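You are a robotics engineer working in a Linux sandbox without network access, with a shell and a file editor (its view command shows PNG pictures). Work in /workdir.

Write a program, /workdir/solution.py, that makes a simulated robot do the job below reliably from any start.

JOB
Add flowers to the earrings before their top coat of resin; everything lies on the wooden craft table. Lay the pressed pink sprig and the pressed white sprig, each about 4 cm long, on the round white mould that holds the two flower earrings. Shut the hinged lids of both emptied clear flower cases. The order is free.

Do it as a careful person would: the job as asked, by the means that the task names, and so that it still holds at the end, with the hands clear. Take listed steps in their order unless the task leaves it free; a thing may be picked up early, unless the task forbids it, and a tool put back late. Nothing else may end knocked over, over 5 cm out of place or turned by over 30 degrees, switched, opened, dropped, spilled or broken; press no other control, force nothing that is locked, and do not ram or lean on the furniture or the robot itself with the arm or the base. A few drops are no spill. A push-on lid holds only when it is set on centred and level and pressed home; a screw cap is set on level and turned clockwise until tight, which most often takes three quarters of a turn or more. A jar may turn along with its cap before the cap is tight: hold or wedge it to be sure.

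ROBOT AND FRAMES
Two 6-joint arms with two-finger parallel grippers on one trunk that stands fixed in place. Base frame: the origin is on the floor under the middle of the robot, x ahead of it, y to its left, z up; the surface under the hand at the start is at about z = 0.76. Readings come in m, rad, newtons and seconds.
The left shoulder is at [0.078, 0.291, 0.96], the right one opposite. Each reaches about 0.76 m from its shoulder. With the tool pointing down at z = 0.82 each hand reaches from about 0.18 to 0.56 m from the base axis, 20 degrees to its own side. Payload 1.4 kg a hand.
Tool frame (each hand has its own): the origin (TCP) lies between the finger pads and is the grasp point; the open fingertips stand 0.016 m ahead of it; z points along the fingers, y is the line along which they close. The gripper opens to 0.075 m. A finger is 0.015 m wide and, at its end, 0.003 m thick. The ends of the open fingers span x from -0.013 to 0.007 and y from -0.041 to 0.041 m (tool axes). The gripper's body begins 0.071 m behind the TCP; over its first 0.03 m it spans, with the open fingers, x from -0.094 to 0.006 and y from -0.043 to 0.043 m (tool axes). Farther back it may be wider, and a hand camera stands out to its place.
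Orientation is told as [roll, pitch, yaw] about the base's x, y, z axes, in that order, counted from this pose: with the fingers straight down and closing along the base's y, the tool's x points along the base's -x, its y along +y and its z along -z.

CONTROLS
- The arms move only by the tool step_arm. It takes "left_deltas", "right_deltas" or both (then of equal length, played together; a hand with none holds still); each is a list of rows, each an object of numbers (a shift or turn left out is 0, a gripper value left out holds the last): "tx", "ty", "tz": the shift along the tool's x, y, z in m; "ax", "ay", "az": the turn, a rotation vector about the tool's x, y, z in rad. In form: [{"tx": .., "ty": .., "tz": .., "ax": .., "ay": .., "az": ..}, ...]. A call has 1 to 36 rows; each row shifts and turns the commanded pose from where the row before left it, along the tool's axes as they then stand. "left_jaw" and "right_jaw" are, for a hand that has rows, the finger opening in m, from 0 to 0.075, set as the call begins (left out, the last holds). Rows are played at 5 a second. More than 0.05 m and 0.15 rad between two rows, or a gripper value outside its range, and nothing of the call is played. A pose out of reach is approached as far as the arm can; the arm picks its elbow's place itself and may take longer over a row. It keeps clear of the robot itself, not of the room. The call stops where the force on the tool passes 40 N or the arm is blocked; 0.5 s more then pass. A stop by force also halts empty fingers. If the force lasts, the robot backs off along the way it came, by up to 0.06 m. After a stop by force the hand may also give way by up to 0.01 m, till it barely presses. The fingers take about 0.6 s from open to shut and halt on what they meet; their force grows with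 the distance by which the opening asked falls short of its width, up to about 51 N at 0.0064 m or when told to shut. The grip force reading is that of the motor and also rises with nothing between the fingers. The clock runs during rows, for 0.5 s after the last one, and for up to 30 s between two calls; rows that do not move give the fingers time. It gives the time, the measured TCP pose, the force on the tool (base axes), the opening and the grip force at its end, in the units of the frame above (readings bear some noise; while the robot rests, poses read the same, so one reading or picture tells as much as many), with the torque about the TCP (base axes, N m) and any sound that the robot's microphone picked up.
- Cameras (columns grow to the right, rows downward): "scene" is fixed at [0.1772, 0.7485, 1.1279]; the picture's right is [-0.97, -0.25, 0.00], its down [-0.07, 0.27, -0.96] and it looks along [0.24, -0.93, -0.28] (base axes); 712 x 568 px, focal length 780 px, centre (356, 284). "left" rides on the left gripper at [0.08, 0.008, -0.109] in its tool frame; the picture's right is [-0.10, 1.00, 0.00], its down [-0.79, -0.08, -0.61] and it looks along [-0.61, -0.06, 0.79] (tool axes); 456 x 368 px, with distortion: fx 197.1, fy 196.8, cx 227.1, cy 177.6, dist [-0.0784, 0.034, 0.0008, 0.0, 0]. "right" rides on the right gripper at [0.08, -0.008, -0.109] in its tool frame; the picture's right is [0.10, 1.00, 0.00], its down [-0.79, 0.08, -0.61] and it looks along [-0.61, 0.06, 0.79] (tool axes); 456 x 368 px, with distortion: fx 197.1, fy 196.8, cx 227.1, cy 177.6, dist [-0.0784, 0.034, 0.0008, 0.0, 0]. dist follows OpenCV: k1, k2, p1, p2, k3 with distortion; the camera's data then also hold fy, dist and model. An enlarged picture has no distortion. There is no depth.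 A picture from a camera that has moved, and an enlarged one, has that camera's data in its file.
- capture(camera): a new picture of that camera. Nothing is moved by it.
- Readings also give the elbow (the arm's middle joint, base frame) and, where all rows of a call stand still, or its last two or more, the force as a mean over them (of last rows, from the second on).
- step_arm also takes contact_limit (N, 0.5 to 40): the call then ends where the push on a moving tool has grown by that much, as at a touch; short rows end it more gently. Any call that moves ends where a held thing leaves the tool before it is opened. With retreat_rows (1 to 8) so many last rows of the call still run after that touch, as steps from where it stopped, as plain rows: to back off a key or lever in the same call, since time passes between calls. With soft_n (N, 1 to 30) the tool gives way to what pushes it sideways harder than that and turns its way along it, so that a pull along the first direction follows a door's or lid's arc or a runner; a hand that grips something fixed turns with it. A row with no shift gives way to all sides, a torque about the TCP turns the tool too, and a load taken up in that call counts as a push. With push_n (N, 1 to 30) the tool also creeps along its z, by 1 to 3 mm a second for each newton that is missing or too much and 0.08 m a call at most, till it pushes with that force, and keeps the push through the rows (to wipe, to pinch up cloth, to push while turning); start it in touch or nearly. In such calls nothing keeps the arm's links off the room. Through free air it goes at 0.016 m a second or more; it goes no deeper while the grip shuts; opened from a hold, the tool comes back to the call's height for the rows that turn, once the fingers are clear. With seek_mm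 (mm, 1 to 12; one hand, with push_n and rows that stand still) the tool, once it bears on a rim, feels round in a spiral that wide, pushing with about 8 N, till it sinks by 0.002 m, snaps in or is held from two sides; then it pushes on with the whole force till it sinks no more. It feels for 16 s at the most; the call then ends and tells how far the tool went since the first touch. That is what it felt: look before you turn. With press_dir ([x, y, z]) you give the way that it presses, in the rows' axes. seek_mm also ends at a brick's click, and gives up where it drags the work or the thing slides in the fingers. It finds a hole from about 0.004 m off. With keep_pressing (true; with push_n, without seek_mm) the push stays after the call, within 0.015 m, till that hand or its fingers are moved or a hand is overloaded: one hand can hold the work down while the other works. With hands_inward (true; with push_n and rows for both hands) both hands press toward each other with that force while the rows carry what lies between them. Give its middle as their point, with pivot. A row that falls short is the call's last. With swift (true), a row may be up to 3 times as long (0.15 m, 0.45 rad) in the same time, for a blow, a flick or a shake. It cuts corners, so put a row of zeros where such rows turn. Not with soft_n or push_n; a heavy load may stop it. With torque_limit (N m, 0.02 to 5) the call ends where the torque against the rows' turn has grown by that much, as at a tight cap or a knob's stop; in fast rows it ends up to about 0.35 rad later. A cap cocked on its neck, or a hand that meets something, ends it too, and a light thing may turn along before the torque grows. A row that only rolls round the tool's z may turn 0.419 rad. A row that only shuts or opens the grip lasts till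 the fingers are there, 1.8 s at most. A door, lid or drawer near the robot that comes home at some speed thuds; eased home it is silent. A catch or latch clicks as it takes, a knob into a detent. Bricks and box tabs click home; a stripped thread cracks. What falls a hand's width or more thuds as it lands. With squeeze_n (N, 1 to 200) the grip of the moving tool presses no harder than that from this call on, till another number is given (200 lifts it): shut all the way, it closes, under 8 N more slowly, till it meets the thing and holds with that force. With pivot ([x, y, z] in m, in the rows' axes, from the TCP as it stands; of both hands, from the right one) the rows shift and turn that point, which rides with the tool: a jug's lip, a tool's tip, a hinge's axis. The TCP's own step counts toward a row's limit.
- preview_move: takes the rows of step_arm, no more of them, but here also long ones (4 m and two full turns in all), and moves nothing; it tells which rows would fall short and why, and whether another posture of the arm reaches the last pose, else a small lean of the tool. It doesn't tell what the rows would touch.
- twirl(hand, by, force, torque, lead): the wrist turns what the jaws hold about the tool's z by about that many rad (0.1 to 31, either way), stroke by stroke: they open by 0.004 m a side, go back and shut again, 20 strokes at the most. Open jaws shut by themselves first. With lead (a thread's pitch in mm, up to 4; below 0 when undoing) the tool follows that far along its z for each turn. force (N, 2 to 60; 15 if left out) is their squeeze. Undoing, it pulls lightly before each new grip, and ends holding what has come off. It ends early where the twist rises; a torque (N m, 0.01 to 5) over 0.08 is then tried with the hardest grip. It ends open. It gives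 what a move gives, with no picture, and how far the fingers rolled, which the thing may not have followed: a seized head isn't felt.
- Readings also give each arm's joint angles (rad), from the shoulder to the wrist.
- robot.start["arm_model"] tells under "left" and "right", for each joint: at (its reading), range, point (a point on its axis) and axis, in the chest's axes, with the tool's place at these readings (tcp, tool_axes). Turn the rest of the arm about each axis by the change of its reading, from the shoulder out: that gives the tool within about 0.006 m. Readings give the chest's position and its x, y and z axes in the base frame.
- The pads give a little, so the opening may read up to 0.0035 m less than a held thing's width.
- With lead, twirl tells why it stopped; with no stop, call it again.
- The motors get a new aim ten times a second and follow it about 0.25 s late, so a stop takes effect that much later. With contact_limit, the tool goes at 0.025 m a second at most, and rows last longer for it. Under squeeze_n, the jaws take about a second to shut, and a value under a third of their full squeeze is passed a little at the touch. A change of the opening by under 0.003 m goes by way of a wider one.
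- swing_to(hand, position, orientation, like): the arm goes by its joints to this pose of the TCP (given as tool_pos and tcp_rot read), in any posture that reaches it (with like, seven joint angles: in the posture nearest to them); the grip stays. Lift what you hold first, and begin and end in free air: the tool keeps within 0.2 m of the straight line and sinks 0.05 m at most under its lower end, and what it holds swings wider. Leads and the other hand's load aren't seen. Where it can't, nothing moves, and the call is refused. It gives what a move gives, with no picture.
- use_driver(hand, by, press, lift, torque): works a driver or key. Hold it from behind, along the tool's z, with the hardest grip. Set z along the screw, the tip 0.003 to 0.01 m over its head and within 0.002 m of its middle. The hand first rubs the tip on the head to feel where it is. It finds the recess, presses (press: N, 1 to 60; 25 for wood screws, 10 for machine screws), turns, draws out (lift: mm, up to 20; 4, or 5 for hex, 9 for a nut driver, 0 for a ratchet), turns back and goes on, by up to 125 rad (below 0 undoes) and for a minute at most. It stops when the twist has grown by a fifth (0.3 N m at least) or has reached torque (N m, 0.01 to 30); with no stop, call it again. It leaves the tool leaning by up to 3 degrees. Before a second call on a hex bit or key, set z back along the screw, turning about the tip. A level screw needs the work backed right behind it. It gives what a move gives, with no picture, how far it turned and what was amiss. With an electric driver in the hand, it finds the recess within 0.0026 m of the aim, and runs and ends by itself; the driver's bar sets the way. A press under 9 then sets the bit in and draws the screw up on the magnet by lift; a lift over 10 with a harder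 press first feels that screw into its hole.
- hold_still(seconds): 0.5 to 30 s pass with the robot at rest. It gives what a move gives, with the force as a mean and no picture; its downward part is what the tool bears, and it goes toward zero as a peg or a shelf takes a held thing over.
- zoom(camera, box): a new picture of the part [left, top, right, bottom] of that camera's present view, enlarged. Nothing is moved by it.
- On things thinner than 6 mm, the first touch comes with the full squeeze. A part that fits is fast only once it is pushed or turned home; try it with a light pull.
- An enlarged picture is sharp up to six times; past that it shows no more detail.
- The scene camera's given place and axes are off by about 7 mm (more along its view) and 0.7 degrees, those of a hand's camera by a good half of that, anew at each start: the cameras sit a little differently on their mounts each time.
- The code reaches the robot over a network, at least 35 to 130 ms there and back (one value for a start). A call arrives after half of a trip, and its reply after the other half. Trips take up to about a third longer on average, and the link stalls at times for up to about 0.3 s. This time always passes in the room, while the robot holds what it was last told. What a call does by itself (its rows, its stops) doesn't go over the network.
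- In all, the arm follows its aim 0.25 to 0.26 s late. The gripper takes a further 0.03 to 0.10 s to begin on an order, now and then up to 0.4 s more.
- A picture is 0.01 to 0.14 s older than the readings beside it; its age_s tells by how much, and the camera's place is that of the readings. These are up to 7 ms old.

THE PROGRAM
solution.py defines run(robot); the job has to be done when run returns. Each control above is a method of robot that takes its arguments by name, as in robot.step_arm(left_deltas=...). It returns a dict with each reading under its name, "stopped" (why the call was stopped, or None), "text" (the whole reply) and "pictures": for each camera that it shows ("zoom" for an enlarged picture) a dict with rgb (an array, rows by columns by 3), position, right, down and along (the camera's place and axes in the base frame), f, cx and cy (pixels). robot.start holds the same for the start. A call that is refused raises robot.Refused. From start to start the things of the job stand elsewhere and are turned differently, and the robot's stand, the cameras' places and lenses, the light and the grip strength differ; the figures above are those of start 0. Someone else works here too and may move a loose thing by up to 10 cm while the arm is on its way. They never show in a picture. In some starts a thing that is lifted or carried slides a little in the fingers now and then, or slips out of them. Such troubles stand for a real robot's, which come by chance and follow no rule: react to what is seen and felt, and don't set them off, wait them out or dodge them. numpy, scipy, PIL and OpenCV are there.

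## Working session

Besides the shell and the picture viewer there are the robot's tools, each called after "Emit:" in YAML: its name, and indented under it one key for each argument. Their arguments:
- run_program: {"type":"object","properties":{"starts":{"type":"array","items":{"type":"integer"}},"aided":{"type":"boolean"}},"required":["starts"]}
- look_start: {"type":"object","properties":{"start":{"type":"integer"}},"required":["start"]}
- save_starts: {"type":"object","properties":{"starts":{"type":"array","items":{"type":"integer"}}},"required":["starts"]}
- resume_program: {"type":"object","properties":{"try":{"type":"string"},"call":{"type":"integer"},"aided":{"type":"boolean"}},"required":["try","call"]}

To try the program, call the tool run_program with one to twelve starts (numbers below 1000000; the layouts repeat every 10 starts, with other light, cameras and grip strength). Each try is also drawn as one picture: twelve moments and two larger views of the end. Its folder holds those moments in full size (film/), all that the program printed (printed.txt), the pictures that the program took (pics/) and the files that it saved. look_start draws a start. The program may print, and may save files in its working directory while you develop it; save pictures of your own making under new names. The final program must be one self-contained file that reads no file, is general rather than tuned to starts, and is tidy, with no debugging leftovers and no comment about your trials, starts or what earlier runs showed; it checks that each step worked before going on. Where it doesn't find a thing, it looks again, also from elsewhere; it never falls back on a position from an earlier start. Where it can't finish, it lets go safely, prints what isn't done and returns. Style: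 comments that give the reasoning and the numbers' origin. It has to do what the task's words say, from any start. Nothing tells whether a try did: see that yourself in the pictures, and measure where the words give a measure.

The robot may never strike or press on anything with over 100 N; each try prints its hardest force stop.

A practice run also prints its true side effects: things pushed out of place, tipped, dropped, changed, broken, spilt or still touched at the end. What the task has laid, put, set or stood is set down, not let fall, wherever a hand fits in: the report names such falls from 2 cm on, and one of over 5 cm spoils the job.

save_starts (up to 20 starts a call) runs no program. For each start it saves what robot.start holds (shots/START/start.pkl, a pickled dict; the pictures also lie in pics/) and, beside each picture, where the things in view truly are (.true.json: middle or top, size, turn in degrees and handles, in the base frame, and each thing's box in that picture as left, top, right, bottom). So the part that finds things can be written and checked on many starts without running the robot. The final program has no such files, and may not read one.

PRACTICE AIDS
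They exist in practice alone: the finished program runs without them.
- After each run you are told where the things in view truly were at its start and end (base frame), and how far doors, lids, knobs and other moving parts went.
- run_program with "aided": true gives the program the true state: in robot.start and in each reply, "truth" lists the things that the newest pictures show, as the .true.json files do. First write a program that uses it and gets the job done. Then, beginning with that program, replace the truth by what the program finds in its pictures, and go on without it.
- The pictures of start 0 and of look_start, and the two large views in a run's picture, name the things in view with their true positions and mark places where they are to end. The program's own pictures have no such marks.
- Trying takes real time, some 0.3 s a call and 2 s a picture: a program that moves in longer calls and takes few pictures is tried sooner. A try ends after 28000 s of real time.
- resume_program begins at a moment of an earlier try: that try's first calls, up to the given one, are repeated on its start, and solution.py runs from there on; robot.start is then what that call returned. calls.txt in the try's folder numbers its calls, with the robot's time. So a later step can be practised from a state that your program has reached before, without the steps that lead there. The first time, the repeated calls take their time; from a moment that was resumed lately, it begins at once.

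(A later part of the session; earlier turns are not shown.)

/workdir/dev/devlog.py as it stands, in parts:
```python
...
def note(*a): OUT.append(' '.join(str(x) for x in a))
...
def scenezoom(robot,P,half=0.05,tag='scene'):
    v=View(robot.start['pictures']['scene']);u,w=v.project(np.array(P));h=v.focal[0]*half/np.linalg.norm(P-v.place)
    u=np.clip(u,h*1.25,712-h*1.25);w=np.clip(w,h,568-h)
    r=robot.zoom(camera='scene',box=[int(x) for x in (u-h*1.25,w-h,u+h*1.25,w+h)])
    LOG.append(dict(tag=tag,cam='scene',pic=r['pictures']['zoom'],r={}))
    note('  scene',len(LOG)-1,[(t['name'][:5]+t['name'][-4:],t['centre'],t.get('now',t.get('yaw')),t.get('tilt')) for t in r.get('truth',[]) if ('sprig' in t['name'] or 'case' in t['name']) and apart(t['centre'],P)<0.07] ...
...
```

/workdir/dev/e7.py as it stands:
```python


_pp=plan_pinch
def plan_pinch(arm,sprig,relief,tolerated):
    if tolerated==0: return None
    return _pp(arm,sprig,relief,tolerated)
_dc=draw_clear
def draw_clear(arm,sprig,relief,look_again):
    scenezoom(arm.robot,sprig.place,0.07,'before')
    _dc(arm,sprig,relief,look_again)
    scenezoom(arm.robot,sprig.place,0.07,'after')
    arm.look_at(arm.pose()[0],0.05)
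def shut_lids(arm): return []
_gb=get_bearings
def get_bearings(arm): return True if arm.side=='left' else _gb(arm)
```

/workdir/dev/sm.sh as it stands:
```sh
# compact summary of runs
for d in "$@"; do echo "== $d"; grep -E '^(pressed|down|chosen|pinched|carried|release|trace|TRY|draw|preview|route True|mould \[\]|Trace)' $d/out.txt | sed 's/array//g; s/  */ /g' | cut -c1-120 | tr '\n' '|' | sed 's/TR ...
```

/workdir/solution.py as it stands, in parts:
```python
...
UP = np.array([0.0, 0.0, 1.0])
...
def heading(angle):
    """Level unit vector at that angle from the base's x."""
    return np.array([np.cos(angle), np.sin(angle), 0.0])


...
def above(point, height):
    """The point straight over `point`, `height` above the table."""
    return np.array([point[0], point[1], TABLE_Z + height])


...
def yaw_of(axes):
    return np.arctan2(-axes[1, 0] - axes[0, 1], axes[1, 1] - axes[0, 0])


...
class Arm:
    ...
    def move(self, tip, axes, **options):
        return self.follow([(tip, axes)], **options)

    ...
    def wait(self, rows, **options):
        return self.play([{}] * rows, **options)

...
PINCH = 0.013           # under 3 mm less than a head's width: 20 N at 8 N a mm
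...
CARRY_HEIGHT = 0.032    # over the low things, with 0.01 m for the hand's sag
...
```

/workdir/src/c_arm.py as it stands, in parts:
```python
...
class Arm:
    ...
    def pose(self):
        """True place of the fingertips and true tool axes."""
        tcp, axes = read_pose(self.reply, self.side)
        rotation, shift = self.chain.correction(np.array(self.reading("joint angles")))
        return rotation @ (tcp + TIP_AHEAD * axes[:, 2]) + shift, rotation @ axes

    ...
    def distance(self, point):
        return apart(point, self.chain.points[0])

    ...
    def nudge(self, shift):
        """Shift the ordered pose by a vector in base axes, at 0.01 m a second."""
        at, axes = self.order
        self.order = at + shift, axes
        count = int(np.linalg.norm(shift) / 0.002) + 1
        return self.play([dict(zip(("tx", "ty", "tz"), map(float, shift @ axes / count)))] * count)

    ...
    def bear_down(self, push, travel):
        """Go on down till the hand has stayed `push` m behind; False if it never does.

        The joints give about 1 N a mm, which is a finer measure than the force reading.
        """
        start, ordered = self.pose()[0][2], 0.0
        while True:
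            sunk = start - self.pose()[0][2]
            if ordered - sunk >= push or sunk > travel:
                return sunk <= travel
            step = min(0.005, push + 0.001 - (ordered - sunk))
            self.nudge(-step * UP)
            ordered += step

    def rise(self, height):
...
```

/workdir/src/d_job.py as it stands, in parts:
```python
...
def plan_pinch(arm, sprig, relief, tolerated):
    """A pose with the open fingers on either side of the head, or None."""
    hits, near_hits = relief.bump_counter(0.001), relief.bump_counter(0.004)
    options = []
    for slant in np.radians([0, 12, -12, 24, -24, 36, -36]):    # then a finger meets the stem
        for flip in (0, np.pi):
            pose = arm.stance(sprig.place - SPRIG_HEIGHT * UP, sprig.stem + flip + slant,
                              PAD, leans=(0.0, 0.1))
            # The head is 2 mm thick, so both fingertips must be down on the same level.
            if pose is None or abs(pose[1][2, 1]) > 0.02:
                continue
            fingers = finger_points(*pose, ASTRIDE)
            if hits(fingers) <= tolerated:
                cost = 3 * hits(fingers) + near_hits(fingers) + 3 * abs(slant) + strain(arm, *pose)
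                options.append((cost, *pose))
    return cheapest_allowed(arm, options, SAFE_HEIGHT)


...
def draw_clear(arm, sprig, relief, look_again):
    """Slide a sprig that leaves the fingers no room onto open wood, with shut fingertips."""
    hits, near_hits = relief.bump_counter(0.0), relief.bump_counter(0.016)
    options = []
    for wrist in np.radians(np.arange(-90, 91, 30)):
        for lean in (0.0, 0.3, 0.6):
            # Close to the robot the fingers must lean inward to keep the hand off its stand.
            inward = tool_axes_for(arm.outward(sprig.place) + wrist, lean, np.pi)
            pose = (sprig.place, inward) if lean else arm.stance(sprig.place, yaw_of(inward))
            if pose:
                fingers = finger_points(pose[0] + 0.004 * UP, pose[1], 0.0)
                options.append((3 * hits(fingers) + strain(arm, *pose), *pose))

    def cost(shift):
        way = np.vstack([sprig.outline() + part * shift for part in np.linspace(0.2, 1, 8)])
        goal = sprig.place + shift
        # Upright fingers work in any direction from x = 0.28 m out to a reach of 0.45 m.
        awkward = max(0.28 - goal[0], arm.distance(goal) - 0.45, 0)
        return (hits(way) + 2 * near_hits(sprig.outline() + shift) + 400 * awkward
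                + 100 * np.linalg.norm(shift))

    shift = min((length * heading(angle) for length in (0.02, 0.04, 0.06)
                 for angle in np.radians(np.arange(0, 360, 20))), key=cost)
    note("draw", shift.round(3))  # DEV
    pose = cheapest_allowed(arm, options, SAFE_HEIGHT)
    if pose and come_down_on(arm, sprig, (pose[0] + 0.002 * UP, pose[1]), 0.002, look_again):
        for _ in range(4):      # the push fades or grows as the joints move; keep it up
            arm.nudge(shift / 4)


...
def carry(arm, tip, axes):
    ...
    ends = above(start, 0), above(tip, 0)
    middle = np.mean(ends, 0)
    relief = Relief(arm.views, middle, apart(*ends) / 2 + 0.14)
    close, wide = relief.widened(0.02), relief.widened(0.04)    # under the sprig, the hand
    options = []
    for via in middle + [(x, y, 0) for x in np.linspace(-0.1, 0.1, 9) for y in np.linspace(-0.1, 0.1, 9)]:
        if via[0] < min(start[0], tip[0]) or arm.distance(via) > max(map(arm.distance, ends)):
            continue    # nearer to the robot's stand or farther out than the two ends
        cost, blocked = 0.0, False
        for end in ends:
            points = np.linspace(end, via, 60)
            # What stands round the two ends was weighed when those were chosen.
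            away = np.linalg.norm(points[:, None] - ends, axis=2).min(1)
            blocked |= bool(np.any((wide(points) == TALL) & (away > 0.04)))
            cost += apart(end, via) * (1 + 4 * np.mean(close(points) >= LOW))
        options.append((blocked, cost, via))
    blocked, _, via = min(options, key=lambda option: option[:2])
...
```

```bash
cd /workdir && sh dev/sm.sh runs/012_*; for d in runs/012_*; do echo $d; grep -E "^(draw|  scene|down)|mv draw_clear" $d/out.txt | cut -c1-200 | head -40; done
```

```text
== runs/012_start1

TRY pink 0 False|draw [0.06 0. 0. ]|preview right hand would fall short: row 2, 3 (row 2: the arm would meet the robot's body; short by 0.01 m and 0.0 rad|preview right hand would fall short: row 3, 4 (row 3: the arm would meet the robot's body; short by 0.026 m and 0.0 ra|preview right hand would fall short: row 3, 4 (row 3: the arm would meet the robot's body; short by 0.023 m and 0.0 ra|chosen 2.0 wrist 0 lean 0.0|down True [-0.1 -0.5 -0.5]|
TRY white 0 False|draw [-0.01 0.017 0. ]|chosen 0.0 wrist 0 lean 0.0|down True [ 0.6 -0.4 -1.9]|
TRY pink 1 False|chosen 0.0 wrist 3 lean 0.0|down True [ 0.9 -1.1 0.5]|pinched True 0.0158 25.3 None|chosen 0.0 wrist -2 lean 0.0|carried True 0.0158 None|release True [-0.7 2. 1.6]|trace 0.95 (([-0.0056, -0.0048]), 6)|
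TRY white 1 False|chosen 0.0 wrist -3 lean 0.0|down True [-0.5 -0.6 -0.7]|pinched True 0.0147 15.0 None|chosen 0.4 wrist -28 lean 0.0|carried True 0.0147 None|release True [-1.5 0.5 -1.3]|trace 0.98 (([ 0.0007, -0.0004]), 3)|trace 0.99 (([0.0006, 0.0014]), 27)|
== runs/012_start4

TRY pink 0 False|draw [-0.01 0.017 0. ]|chosen 0.0 wrist 0 lean 0.0|down True [ 1. 0.2 -2.4]|
TRY white 0 False|draw [0.06 0. 0. ]|preview right hand would fall short: row 2, 3 (row 2: the arm would meet the robot's body; short by 0.019 m and 0.0 ra|preview right hand would fall short: row 3, 4 (row 3: the arm would meet the robot's body; short by 0.033 m and 0.0 ra|chosen 2.0 wrist 0 lean 0.0|down True [-0.2 -0.8 -1.3]|
TRY pink 1 False|chosen 0.1 wrist -13 lean 0.0|down True [ 0.1 0.2 -1.1]|pinched True 0.0158 20.7 None|chosen 0.0 wrist 2 lean 0.0|carried True 0.0158 None|release True [0. 0.5 0.8]|trace 0.99 (([-0.0027, -0.002 ]), 6)|
TRY white 1 False|chosen 1.9 wrist 7 lean 0.0|down True [-0.1 -0.6 -0.4]|pinched True 0.015 13.0 None|chosen 0.0 wrist -2 lean 0.0|carried True 0.015 None|release True [1.1 1.2 1.7]|trace 0.97 (([-0.0004, 0.0006]), -3)|trace 0.99 (([-0.0017, -0.003 ]), 15)|
== runs/012_start5

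TRY pink 0 False|draw [-0.019 -0.007 0. ]|chosen 0.5 wrist -60 lean 0.0|down True [-0.3 -0.3 -0.4]|
TRY white 0 False|draw [-0.01 0.017 0. ]|chosen 0.0 wrist 0 lean 0.0|down True [ 1.3 -0.2 -1.3]|
TRY pink 1 False|chosen 0.6 wrist 73 lean 0.0|down True [ 0.4 -0.7 3.8]|pinched True 0.0155 27.2 None|preview right hand would fall short: row 1, 2, 3, 4, 5 (row 1: joint 6 at its end (1 is at the shoulder); short by 0.0|chosen 0.7 wrist 76 lean 0.0|carried True 0.0155 None|release True [0.3 2.4 0.9]|trace 0.99 (([-0.0039, -0.0033]), 0)|
TRY white 1 False|chosen 0.7 wrist 86 lean 0.0|down True [ 1.1 -0.2 0. ]|pinched True 0.0156 32.1 None|chosen 1.3 wrist 106 lean 0.0|carried True 0.0156 None|release True [0.8 1.6 0.8]|trace 0.99 (([-0., -0.]), 3)|trace 0.95 (([-0.0057, -0.0019]), 3)|
== runs/012_start7

TRY pink 0 False|draw [-0.01 0.017 0. ]|chosen 0.0 wrist 0 lean 0.0|down True [ 0.3 0.7 -2.7]|
TRY white 0 False|draw [0.02 0. 0. ]|chosen 0.0 wrist 0 lean 0.0|down True [-0.7 0.2 -1.5]|
TRY pink 1 False|chosen 0.0 wrist -1 lean 0.0|down True [ 0.5 0.6 -1.2]|pinched True 0.0143 14.4 None|chosen 0.0 wrist -2 lean 0.0|carried True 0.0143 None|release True [ 0.5 -1.1 -0.4]|trace 0.97 (([-0.0088, -0.0009]), 21)|
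TRY white 1 False|chosen 0.5 wrist -60 lean 0.0|down True [ 1.3 -0.1 0.1]|pinched True 0.0155 25.3 None|chosen 0.3 wrist -13 lean 0.0|carried True 0.0155 None|release True [ 0.8 -0.9 0.9]|trace 0.99 (([ 0.0009, -0.0015]), 3)|trace 0.98 (([-0.0009, 0.0025]), 6)|
runs/012_start1
  scene 14 [('pressprig', [0.222, -0.086, 0.761], -98.0, 0)]
draw [0.06 0.   0.  ]
down True [-0.1 -0.5 -0.5]
  mv draw_clear r 39.9 tip [ 0.2215 -0.1001  0.0027] lag [-10.5   1.7   7.5] [ 0.3  2.  -0.4] F [-3.4, -1.4, 6.3] w 0.002 0.0  
  mv draw_clear r 42.0 tip [ 0.2323 -0.1031  0.0026] lag [-14.4  -1.1   7.3] [-0.3  2.5 -0.4] F [-4.2, 0.1, 6.2] w 0.002 0.1  
  mv draw_clear r 44.2 tip [ 0.2459 -0.105   0.0026] lag [-15.5  -2.8   7.3] [-0.7  3.  -0.4] F [-4.7, -1.5, 7.3] w 0.002 0.0  
  mv draw_clear r 46.3 tip [ 0.2597 -0.1063  0.0024] lag [-16.5  -4.    7. ] [-0.8  3.1 -0.5] F [-5.4, -1.5, 6.3] w 0.0019 0.1  
  scene 15 [('pressprig', [0.261, -0.092, 0.761], -98.0, 1)]
  scene 21 [('pressprig', [0.383, -0.168, 0.761], 21.0, 0)]
draw [-0.01   0.017  0.   ]
down True [ 0.6 -0.4 -1.9]
  mv draw_clear r 67.6 tip [ 0.3936 -0.1658  0.001 ] lag [3.1 0.8 9.7] [ 0.4 -0.8 -0.1] F [0.2, -0.8, 4.6] w 0.0017 0.1  
  mv draw_clear r 68.8 tip [ 0.3932 -0.1651  0.001 ] lag [ 5.1 -2.6  9.6] [-0.2 -1.1  0. ] F [2.1, -1.5, 5.9] w 0.0017 0.1  
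  mv draw_clear r 70.0 tip [ 0.3931 -0.1642  0.001 ] lag [ 7.3 -5.9  9.6] [-1.  -1.3  0.1] F [3.1, -0.9, 6.6] w 0.0018 0.0  
  mv draw_clear r 71.1 tip [ 0.3925 -0.1632  0.0009] lag [ 9.1 -9.   9.4] [-1.7 -1.7  0.2] F [3.6, -1.9, 5.2] w 0.0015 0.2  
  scene 23 [('pressprig', [0.383, -0.168, 0.761], 21.0, 0)]
down True [ 0.9 -1.1  0.5]
down True [-0.5 -0.6 -0.7]
runs/012_start4
  scene 14 [('pressprig', [0.43, -0.211, 0.761], -176.0, 0)]
draw [-0.01   0.017  0.   ]
down True [ 1.   0.2 -2.4]
  mv draw_clear r 39.6 tip [ 0.421  -0.2121  0.0005] lag [ 5.3 -3.9  9.2] [-0.2 -0.6 -0.2] F [2.4, -1.3, 4.8] w 0.0021 0.2  
  mv draw_clear r 40.8 tip [ 0.4208 -0.2112  0.0007] lag [ 7.5 -7.3  9.4] [-0.8 -1.  -0.1] F [4.5, -0.5, 5.2] w 0.0021 0.1  
  mv draw_clear r 42.0 tip [ 0.4198 -0.2095  0.0007] lag [ 8.9 -9.8  9.3] [-1.4 -1.5  0.2] F [4.9, -1.5, 4.9] w 0.002 0.1  
  mv draw_clear r 43.2 tip [ 0.4181 -0.2064  0.0009] lag [  9.6 -10.9   9.5] [-1.6 -1.7  0.1] F [8.7, -2.7, 3.0] w 0.002 0.1  
  scene 16 [('pressprig', [0.427, -0.206, 0.761], -176.0, 0)]
  scene 22 [('pressprig', [0.224, -0.187, 0.761], -177.0, 0)]
draw [0.06 0.   0.  ]
down True [-0.2 -0.8 -1.3]
  mv draw_clear r 66.0 tip [ 0.215  -0.1887  0.0014] lag [-14.1   0.7   6.5] [ 0.3  2.6 -0.4] F [-4.1, 0.2, 9.0] w 0.0017 0.0  
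  mv draw_clear r 68.2 tip [ 0.2196 -0.1908  0.0016] lag [-23.8  -1.2   6.8] [ 0.   5.1 -0.6] F [-5.2, 1.5, 6.9] w 0.0013 0.0  
  mv draw_clear r 70.4 tip [ 0.2324 -0.1934  0.0018] lag [-25.9  -3.4   7. ] [-0.6  5.4 -0.6] F [-6.4, 0.7, 9.4] w 0.0013 0.1  
  mv draw_clear r 72.6 tip [ 0.246  -0.194   0.0014] lag [-27.3  -3.9   6.6] [-0.9  5.6 -0.6] F [-6.1, -0.8, 7.3] w 0.0016 0.1  
  scene 23 [('pressprig', [0.25, -0.193, 0.761], -175.0, 0)]
down True [ 0.1  0.2 -1.1]
down True [-0.1 -0.6 -0.4]
runs/012_start5
  scene 14 [('pressprig', [0.415, -0.008, 0.761], -43.0, 0)]
draw [-0.019 -0.007  0.   ]
down True [-0.3 -0.3 -0.4]
  mv draw_clear r 42.5 tip [ 0.4256 -0.0136  0.0027] lag [ 6.3  3.3 11.1] [ 1.  -1.4  0.3] F [4.8, 3.8, 3.7] w 0.0022 0.1  
  mv draw_clear r 43.7 tip [ 0.4251 -0.0131  0.0029] lag [10.3  5.4 11.2] [ 1.5 -2.1  0.3] F [6.6, 3.1, 3.4] w 0.0022 0.1  
  mv draw_clear r 44.9 tip [ 0.4244 -0.0129  0.0033] lag [14.1  7.1 11.5] [ 2.  -2.9  0.3] F [7.5, 4.3, 3.4] w 0.0019 0.0  
  mv draw_clear r 46.1 tip [ 0.4236 -0.0133  0.0031] lag [17.8  8.3 11.3] [ 2.4 -3.6 -0.1] F [5.8, 1.7, 3.0] w 0.0019 0.2  
  scene 16 []
  scene 22 [('pressprig', [0.468, -0.242, 0.761], -81.0, 0)]
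draw [-0.01   0.017  0.   ]
down True [ 1.3 -0.2 -1.3]
  mv draw_clear r 68.3 tip [ 0.4735 -0.254   0.0016] lag [ 4.6 -3.6 10.9] [-0.1 -0.8  0.2] F [1.1, -0.8, 4.1] w 0.0012 0.0  
  mv draw_clear r 69.4 tip [ 0.4734 -0.2532  0.0019] lag [ 6.9 -6.9 11.2] [-0.7 -1.1  0.2] F [6.2, -2.0, 3.7] w 0.0012 0.1  
  mv draw_clear r 70.6 tip [ 0.4729 -0.2521  0.0019] lag [  8.7 -10.1  11.2] [-1.4 -1.6  0.3] F [6.0, -1.7, 3.7] w 0.0011 0.1  
  mv draw_clear r 71.8 tip [ 0.4715 -0.2486  0.0018] lag [  9.7 -10.8  11.1] [-1.7 -1.8  0.3] F [5.0, -1.5, 4.6] w 0.0008 0.0  
  scene 24 [('pressprig', [0.466, -0.238, 0.761], -80.0, 0)]
down True [ 0.4 -0.7  3.8]
down True [ 1.1 -0.2  0. ]
runs/012_start7
  scene 14 [('pressprig', [0.426, -0.19, 0.761], -159.0, 0)]
draw [-0.01   0.017  0.   ]
down True [ 0.3  0.7 -2.7]
  mv draw_clear r 38.8 tip [ 0.3982 -0.1973  0.0004] lag [ 5.5 -3.8 10.1] [ 0.1 -0.9 -0. ] F [2.2, -1.7, 5.1] w 0.0021 0.1  
  mv draw_clear r 40.0 tip [ 0.3981 -0.1965  0.0006] lag [ 7.7 -7.  10.2] [-0.7 -1.1 -0.1] F [3.9, -1.6, 5.6] w 0.0023 0.1  
  mv draw_clear r 41.1 tip [ 0.3975 -0.1957  0.0006] lag [  9.5 -10.2  10.2] [-1.4 -1.5 -0.1] F [4.6, -0.7, 4.2] w 0.0022 0.0  
  mv draw_clear r 42.3 tip [ 0.3964 -0.1931  0.0006] lag [ 10.6 -11.5  10.2] [-1.9 -1.9 -0. ] F [4.5, -1.8, 4.7] w 0.0022 0.1  
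  scene 16 [('pressprig', [0.425, -0.187, 0.761], -159.0, 1)]
  scene 22 [('pressprig', [0.288, -0.402, 0.761], -85.0, 0)]
draw [0.02 0.   0.  ]
down True [-0.7  0.2 -1.5]
  mv draw_clear r 64.7 tip [ 0.2696 -0.4203  0.0017] lag [-3.6 -2.6  8.5] [-0.2 -0.   0.3] F [-4.4, 1.1, 7.6] w 0.0021 0.1  
  mv draw_clear r 65.8 tip [ 0.2699 -0.4202  0.0017] lag [-8.1 -2.5  8.3] [0.1 0.8 0.3] F [-3.9, 0.2, 8.3] w 0.0021 0.0  
  mv draw_clear r 67.0 tip [ 0.2702 -0.4196  0.0018] lag [-12.5  -1.7   8.1] [0.1 1.8 0.3] F [-4.7, 0.1, 5.3] w 0.0021 0.2  
  mv draw_clear r 68.1 tip [ 0.2707 -0.4192  0.0022] lag [-16.7  -1.2   8.1] [0.2 2.9 0.3] F [-6.4, -0.3, 8.2] w 0.0021 0.3  
  scene 24 [('pressprig', [0.288, -0.402, 0.761], -85.0, 1)]
down True [ 0.5  0.6 -1.2]
down True [ 1.3 -0.1  0.1]
```

```bash
cd /workdir && python3 - <<'EOF'
p='src/d_job.py'; s=open(p).read()
old='''        for _ in range(4):      # the push fades or grows as the joints move; keep it up
            arm.nudge(shift / 4)
'''
new='''        arm.slide(shift)
'''
assert old in s; s=s.replace(old,new)
old=s[s.index("    options = []\n    for via in middle"):s.index("        cost, blocked = 0.0, False")]
new='''    steps = np.linspace(-0.1, 0.1, 9)
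    # No detour goes nearer to the robot's stand, or farther out, than the two ends.
    detours = [via for via in middle + [(x, y, 0) for x in steps for y in steps]
               if via[0] >= min(start[0], tip[0])
               and arm.distance(via) <= max(map(arm.distance, ends))]
    options = []
    for via in [middle] + detours:
'''
s=s.replace(old,new)
open(p,'w').write(s)
p='src/c_arm.py'; s=open(p).read()
old='''            self.nudge(-step * UP)
            ordered += step
'''
new='''            if not self.nudge(-step * UP):
                return False
            ordered += step

    def slide(self, shift):
        """Drag the fingertips, as they bear down, by a level vector.

        Friction keeps them up to 0.03 m behind the order, so the readings end it.
        """
        start, length = self.pose()[0], np.linalg.norm(shift)
        way = shift / length
        for _ in range(round((length + 0.03) / 0.008)):
            if (self.pose()[0] - start) @ way > length - 0.004 or not self.nudge(0.008 * way):
                break
'''
assert old in s; s=s.replace(old,new)
open(p,'w').write(s)
EOF
cat src/[abcd]_*.py dev/e7.py dev/devlog.py > solution.py && python3 -m py_compile solution.py; tail -35 src/d_job.py; grep -h "mv bear_down" runs/011_*/out.txt runs/010_*/out.txt | grep -v "  $" | cut -c1-220 | head
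```

```text
            if self.fetch(colour, sprig, tries[colour]):
                self.deliver(colour, sprig)
            let_go(self.arm)
            tries[colour] += 1


# --------------------------------------------------------------------- job

def back_off(arm):
    """After a refused call: set down what the hand holds, and get it clear."""
    with suppress(arm.robot.Refused):
        if holding(arm):
            arm.bear_down(0.004, SAFE_HEIGHT)
        let_go(arm)
        park(arm)


def run(robot):
    # The cases lie on the robot's left and the mould on its right.
    left, right = Arm(robot, "left"), Arm(robot, "right")
    parts = [("shutting the lids", left, right, lambda: shut_lids(left)),
             ("laying the sprigs", right, left, Decorating(right).run)]
    undone = []
    for part, arm, idle_arm, work in parts:
        try:
            park(idle_arm)
            if get_bearings(arm):
                undone += work()
            else:
                undone.append(f"{part}, as the {arm.side} hand's pictures of the table disagree")
            park(arm)
        except robot.Refused as refusal:
            undone.append(f"{part}, as a call was refused ({refusal})")
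            back_off(arm)
    print("Not done: " + "; ".join(undone) if undone else "Done.")
  mv bear_down l 60.8 tip [0.3972 0.1082 0.0161] lag [ 1.8 -0.4  4.2] [-0.6 -0.4  0. ] F [-0.7, -0.1, 1.6] w 0.0749 0.1  {'heard': 'thud'}
  mv bear_down l 45.9 tip [0.3956 0.2559 0.0148] lag [ 2.5 -0.1  2.9] [-0.  -0.6 -0.2] F [0.1, -0.4, 1.8] w 0.0752 0.1  {'heard': 'thud'}
  mv bear_down l 66.2 tip [0.4013 0.1545 0.0158] lag [3.1 0.3 3.9] [-0.5 -0.6 -0. ] F [1.4, 0.2, 1.9] w 0.075 0.1  {'heard': 'thud'}
  mv bear_down l 42.4 tip [0.3725 0.206  0.0152] lag [3.4 0.9 3.8] [ 0.  -0.7 -0. ] F [-0.6, 0.5, 3.5] w 0.0748 0.0  {'heard': 'thud'}
  mv bear_down l 61.5 tip [0.3777 0.1011 0.0168] lag [ 4.3 -1.1  5.6] [-0.5 -0.8 -0.1] F [1.3, -0.8, 3.2] w 0.0751 0.1  {'heard': 'thud'}
  mv bear_down l 41.9 tip [0.4438 0.2494 0.0146] lag [3.1 0.2 7.6] [-0.6 -0.6  0.2] F [0.1, 0.1, 3.1] w 0.0747 0.1  {'heard': 'thud'}
  mv bear_down l 61.7 tip [0.4476 0.1481 0.0141] lag [ 2.5 -0.   7.1] [-0.  -0.8  0.1] F [-0.1, 1.2, 3.1] w 0.0747 0.1  {'heard': 'thud'}
  mv bear_down l 42.0 tip [0.3887 0.2168 0.0149] lag [1.2 1.2 3. ] [-0.1 -0.8 -0.1] F [0.0, 0.7, 2.0] w 0.0751 0.1  {'heard': 'thud'}
  mv bear_down l 62.0 tip [0.3948 0.1155 0.015 ] lag [2.4 0.3 3. ] [-0.5 -0.6 -0.1] F [0.0, 0.5, 2.4] w 0.075 0.0  {'heard': 'thud'}
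  mv bear_down l 42.3 tip [0.3874 0.2015 0.0156] lag [ 2.7 -1.   3.9] [-0.5 -0.7 -0.3] F [0.8, -0.1, 1.6] w 0.075 0.1  {'heard': 'thud'}
```

Emit:
run_program:
  starts: [4,5,7]
  aided: true

```text
start 4: the program ran to its end; ended at 160 s after 143 calls; force stops 0; side effects: none; picture: runs/013_start4/film.png
truly, at the start (base frame, m): pressed sprig middle [0.43, -0.211, 0.761], turned -176.0 degrees; round silicone mould middle [0.5, -0.3, 0.765], turned -90.0 degrees; pressed sprig middle [0.224, -0.187, 0.761], turned -177.0 degrees; pink flower case lid middle [0.49, 0.105, 0.803], turned to 110.0 degrees (shut 0.0, open 125.0); white flower case lid middle [0.485, 0.205, 0.803], turned to 110.0 degrees (shut 0.0, open 125.0); pointed cap middle [0.47, -0.465, 0.784], turned -90.0 degrees; finished ring middle [0.465, -0.557, 0.765], turned -70.0 degrees; trinket dish middle [0.465, -0.575, 0.767], turned -90.0 degrees; finished ring middle [0.465, -0.592, 0.765], turned -10.0 degrees; torch button middle [0.422, -0.685, 0.773], slid to -0.0 (shut 0.0, open 0.002); curing torch middle [0.47, -0.685, 0.773], turned 0.0 degrees; mixing cup middle [0.57, -0.535, 0.78], turned -90.0 degrees; white flower case middle [0.445, 0.205, 0.767], turned -90.0 degrees; flower earring middle [0.502, -0.318, 0.769], turned -90.0 degrees; pink flower case middle [0.45, 0.105, 0.767], turned -90.0 degrees; mixing cup middle [0.6, -0.59, 0.78], turned -90.0 degrees
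truly, at the end (base frame, m): pressed sprig middle [0.503, -0.311, 0.772], turned -157.0 degrees; round silicone mould middle [0.5, -0.3, 0.765], turned -90.0 degrees; pressed sprig middle [0.501, -0.284, 0.772], turned -150.0 degrees; pink flower case lid middle [0.49, 0.105, 0.803], turned to 110.0 degrees (shut 0.0, open 125.0); white flower case lid middle [0.485, 0.205, 0.803], turned to 110.0 degrees (shut 0.0, open 125.0); teardrop mould middle [0.48, 0.31, 0.764], turned -90.0 degrees; white flower case middle [0.445, 0.205, 0.767], turned -90.0 degrees; flower earring middle [0.502, -0.318, 0.769], turned -90.0 degrees; flower earring middle [0.505, -0.282, 0.769], turned -90.0 degrees; pointed cap middle [0.47, -0.465, 0.784], turned -90.0 degrees; agate palette middle [0.507, -0.219, 0.763], turned -90.0 degrees; pink flower case middle [0.45, 0.105, 0.767], turned -90.0 degrees; nozzle collar middle [0.565, -0.301, 0.779], turned 48.0 degrees; silicone spatula middle [0.581, 0.317, 0.764], turned -20.0 degrees; finished ring middle [0.465, -0.557, 0.765], turned -70.0 degrees; tweezers middle [0.47, -0.078, 0.764], turned 7.0 degrees
truly, parts that move: pink flower case lid turns from 0 (shut) to 125 (open) degrees: 110 at the start, 110 to 110 on the way, 110 at the end; white flower case lid turns from 0 (shut) to 125 (open) degrees: 110 at the start, 110 to 110 on the way, 110 at the end; torch button slides from 0 (shut) to 2 (open) mm: -0 at the start, -0 to -0 on the way, -0 at the end; tweezer leaf turns from 0 (shut) to 5 (open) degrees: -0 at the start, -0 to -0 on the way, -0 at the end
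Done.

start 5: the program ran to its end; ended at 166 s after 142 calls; force stops 0; side effects: none; picture: runs/013_start5/film.png
truly, at the start (base frame, m): pressed sprig middle [0.415, -0.008, 0.761], turned -43.0 degrees; round silicone mould middle [0.55, -0.25, 0.765], turned -90.0 degrees; pressed sprig middle [0.468, -0.242, 0.761], turned -81.0 degrees; pink flower case lid middle [0.54, 0.155, 0.803], turned to 110.0 degrees (shut 0.0, open 125.0); white flower case lid middle [0.535, 0.255, 0.803], turned to 110.0 degrees (shut 0.0, open 125.0); tweezers middle [0.52, -0.028, 0.764], turned 7.0 degrees; tweezer leaf middle [0.511, -0.024, 0.764], turned to -0.0 degrees (shut 0.0, open 5.0); flower dish middle [0.505, 0.045, 0.767], turned -90.0 degrees; pink flower case middle [0.5, 0.155, 0.767], turned -90.0 degrees; agate palette middle [0.557, -0.169, 0.763], turned -90.0 degrees; white flower case middle [0.495, 0.255, 0.767], turned -90.0 degrees; flower earring middle [0.555, -0.232, 0.769], turned -90.0 degrees; flower earring middle [0.552, -0.268, 0.769], turned -90.0 degrees; nozzle collar middle [0.615, -0.251, 0.779], turned 48.0 degrees; teardrop mould middle [0.53, 0.36, 0.764], turned -90.0 degrees; pointed cap middle [0.52, -0.415, 0.784], turned -90.0 degrees
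truly, at the end (base frame, m): pressed sprig middle [0.54, -0.249, 0.772], turned -82.0 degrees; round silicone mould middle [0.55, -0.25, 0.765], turned -90.0 degrees; pressed sprig middle [0.563, -0.245, 0.772], turned -66.0 degrees; pink flower case lid middle [0.54, 0.155, 0.803], turned to 110.0 degrees (shut 0.0, open 125.0); white flower case lid middle [0.535, 0.255, 0.803], turned to 110.0 degrees (shut 0.0, open 125.0); white flower case middle [0.495, 0.255, 0.767], turned -90.0 degrees; teardrop mould middle [0.53, 0.36, 0.764], turned -90.0 degrees; flower earring middle [0.552, -0.268, 0.769], turned -90.0 degrees; pink flower case middle [0.5, 0.155, 0.767], turned -90.0 degrees; flower earring middle [0.555, -0.232, 0.769], turned -90.0 degrees; finished ring middle [0.515, -0.507, 0.765], turned -70.0 degrees; agate palette middle [0.557, -0.169, 0.763], turned -90.0 degrees; trinket dish middle [0.515, -0.525, 0.767], turned -90.0 degrees; finished ring middle [0.515, -0.542, 0.765], turned -10.0 degrees; nozzle collar middle [0.615, -0.251, 0.779], turned 48.0 degrees; silicone spatula middle [0.631, 0.367, 0.764], turned -20.0 degrees
truly, parts that move: pink flower case lid turns from 0 (shut) to 125 (open) degrees: 110 at the start, 110 to 110 on the way, 110 at the end; white flower case lid turns from 0 (shut) to 125 (open) degrees: 110 at the start, 110 to 110 on the way, 110 at the end; tweezer leaf turns from 0 (shut) to 5 (open) degrees: -0 at the start, -0 to -0 on the way, -0 at the end; stop key slides from 0 (shut) to 2 (open) mm: -0 at the start, -0 to -0 on the way, -0 at the end
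Done.

start 7: the program ran to its end; ended at 151 s after 138 calls; force stops 0; side effects: none; picture: runs/013_start7/film.png
truly, at the start (base frame, m): pressed sprig middle [0.426, -0.19, 0.761], turned -159.0 degrees; round silicone mould middle [0.5, -0.3, 0.765], turned -90.0 degrees; pressed sprig middle [0.288, -0.402, 0.761], turned -85.0 degrees; pink flower case lid middle [0.49, 0.105, 0.803], turned to 110.0 degrees (shut 0.0, open 125.0); white flower case lid middle [0.485, 0.205, 0.803], turned to 110.0 degrees (shut 0.0, open 125.0); pink flower case middle [0.45, 0.105, 0.767], turned -90.0 degrees; white flower case middle [0.445, 0.205, 0.767], turned -90.0 degrees; flower dish middle [0.455, -0.005, 0.767], turned -90.0 degrees; pointed cap middle [0.47, -0.465, 0.784], turned -90.0 degrees; tweezer leaf middle [0.461, -0.074, 0.764], turned to -0.0 degrees (shut 0.0, open 5.0); tweezers middle [0.47, -0.078, 0.764], turned 7.0 degrees; finished ring middle [0.465, -0.557, 0.765], turned -70.0 degrees; teardrop mould middle [0.48, 0.31, 0.764], turned -90.0 degrees; trinket dish middle [0.465, -0.575, 0.767], turned -90.0 degrees; finished ring middle [0.465, -0.592, 0.765], turned -10.0 degrees; flower earring middle [0.502, -0.318, 0.769], turned -90.0 degrees
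truly, at the end (base frame, m): pressed sprig middle [0.502, -0.313, 0.772], turned -176.0 degrees; round silicone mould middle [0.5, -0.3, 0.765], turned -90.0 degrees; pressed sprig middle [0.499, -0.287, 0.772], turned 19.0 degrees; pink flower case lid middle [0.49, 0.105, 0.803], turned to 110.0 degrees (shut 0.0, open 125.0); white flower case lid middle [0.485, 0.205, 0.803], turned to 110.0 degrees (shut 0.0, open 125.0); flower earring middle [0.502, -0.318, 0.769], turned -90.0 degrees; teardrop mould middle [0.48, 0.31, 0.764], turned -90.0 degrees; white flower case middle [0.445, 0.205, 0.767], turned -90.0 degrees; flower earring middle [0.505, -0.282, 0.769], turned -90.0 degrees; pointed cap middle [0.47, -0.465, 0.784], turned -90.0 degrees; agate palette middle [0.507, -0.219, 0.763], turned -90.0 degrees; nozzle collar middle [0.565, -0.301, 0.779], turned 48.0 degrees; pink flower case middle [0.45, 0.105, 0.767], turned -90.0 degrees; tweezers middle [0.47, -0.078, 0.764], turned 7.0 degrees; tweezer leaf middle [0.461, -0.074, 0.764], turned to -0.0 degrees (shut 0.0, open 5.0); finished ring middle [0.465, -0.557, 0.765], turned -70.0 degrees
truly, parts that move: pink flower case lid turns from 0 (shut) to 125 (open) degrees: 110 at the start, 110 to 110 on the way, 110 at the end; white flower case lid turns from 0 (shut) to 125 (open) degrees: 110 at the start, 110 to 110 on the way, 110 at the end; tweezer leaf turns from 0 (shut) to 5 (open) degrees: -0 at the start, -0 to -0 on the way, -0 at the end
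Done.
```

```bash
cd /workdir && for d in runs/013_*; do echo $d; grep -E "^(draw|  scene|TRY|sprig|pinched)" $d/out.txt | cut -c1-100 | tr '\n' '|' | sed 's/TRY/\nTRY/g; s/  */ /g'; echo; done
```

```text
runs/013_start4

TRY pink 0 False|sprig pink [ 0.4207 -0.2133 0.761 ] 0.588 1 0.137| scene 14 [('pressprig', [0.43, -0.211, 0.761], -176.0, 0)]|draw [-0.01 0.017 0. ]|sprig pink [ 0.4201 -0.2131 0.761 ] 0.63 1 0.163| scene 16 [('pressprig', [0.423, -0.196, 0.761], -176.0, 1)]|
TRY white 0 False|sprig white [ 0.2144 -0.1886 0.761 ] 0.218 1 0.147| scene 22 [('pressprig', [0.224, -0.187, 0.761], -177.0, 0)]|draw [0.06 0. 0. ]| scene 23 [('pressprig', [0.281, -0.192, 0.761], -178.0, 0)]|
TRY pink 1 False|sprig pink [ 0.4125 -0.1923 0.761 ] 0.572 356 0.139|sprig pink [ 0.4124 -0.1918 0.761 ] 0.618 356 0.177|pinched True 0.0151 11.9 None|
TRY white 1 False|sprig white [ 0.2726 -0.1916 0.761 ] 0.188 1 0.14|sprig white [ 0.2723 -0.1914 0.761 ] 0.238 2 0.146|pinched True 0.0154 15.8 None|
runs/013_start5

TRY pink 0 False|sprig pink [ 0.429 -0.0152 0.761 ] 0.577 135 0.169| scene 14 [('pressprig', [0.415, -0.008, 0.761], -43.0, 0)]|draw [-0.019 -0.007 0. ]|sprig pink [ 0.4293 -0.0162 0.761 ] 0.618 135 0.193| scene 16 [('pressprig', [0.397, -0.012, 0.761], -47.0, 0)]|
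TRY white 0 False|sprig white [ 0.4721 -0.2573 0.761 ] 0.169 98 0.16| scene 24 [('pressprig', [0.468, -0.242, 0.761], -81.0, 0)]|draw [-0.01 0.017 0. ]|sprig white [ 0.4717 -0.2563 0.761 ] 0.214 98 0.179| scene 26 [('pressprig', [0.46, -0.228, 0.761], -81.0, 0)]|
TRY pink 1 False|sprig pink [ 0.4016 -0.0268 0.761 ] 0.585 133 0.155|sprig pink [ 0.4041 -0.027 0.761 ] 0.61 133 0.167|pinched True 0.0156 33.6 None|
TRY white 1 False|sprig white [ 0.4629 -0.2368 0.761 ] 0.206 97 0.155|sprig white [ 0.463 -0.2389 0.761 ] 0.152 97 0.148|pinched True 0.0156 27.6 None|
runs/013_start7

TRY pink 0 False|sprig pink [ 0.3998 -0.198 0.761 ] 0.583 17 0.141| scene 14 [('pressprig', [0.426, -0.19, 0.761], -159.0, 0)]|draw [-0.01 0.017 0. ]|sprig pink [ 0.3989 -0.1978 0.761 ] 0.621 18 0.158| scene 16 [('pressprig', [0.419, -0.177, 0.761], -159.0, 1)]|
TRY white 0 False|sprig white [ 0.2709 -0.4208 0.761 ] 0.192 92 0.152| scene 22 [('pressprig', [0.288, -0.402, 0.761], -85.0, 0)]|draw [0.02 0. 0. ]|sprig white [ 0.27 -0.4213 0.761 ] 0.198 92 0.195| scene 24 [('pressprig', [0.307, -0.4, 0.761], -86.0, 2)]|
TRY pink 1 False|sprig pink [ 0.3898 -0.1766 0.761 ] 0.585 17 0.147|sprig pink [ 0.3892 -0.1783 0.761 ] 0.632 17 0.162|pinched True 0.0156 24.7 None|
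TRY white 1 False|sprig white [ 0.2979 -0.3971 0.761 ] 0.2 91 0.178|sprig white [ 0.2965 -0.396 0.761 ] 0.242 90 0.177|pinched True 0.0157 24.6 None|
```

```bash
cd /workdir && cat > dev/e8.py <<'EOF'


_pl=plan_lay;N=[0,0]
def plan_lay(arm,mould,twist,relief):
    pose=_pl(arm,mould,twist,relief)
    N[0]+=1
    if pose and N[0]==1:
        s=1 if arm.robot.start['right_tool_pos'][0]*1e4%2<1 else -1
        note('TRY-offset',s)
        return pose[0]+0.02*s*heading(yaw_of(pose[1])+twist),pose[1]
    return pose
_c=carry
def carry(arm,tip,axes):
    N[1]+=1
    if N[1]==2:
        t,a=arm.pose()
        arm.move(above(t+0.6*(tip-t),CARRY_HEIGHT),a,pace=0.015)
        arm.wait(3,jaw=0.02);arm.wait(3,jaw=PINCH)
        scenezoom(arm.robot,arm.pose()[0],0.07,'dropped')
    return _c(arm,tip,axes)
def shut_lids(arm): return []
_gb=get_bearings
def get_bearings(arm): return True if arm.side=='left' else _gb(arm)
EOF
cat src/[abcd]_*.py dev/e8.py dev/devlog.py > solution.py && python3 -m py_compile solution.py
```

```text
(no output)
```

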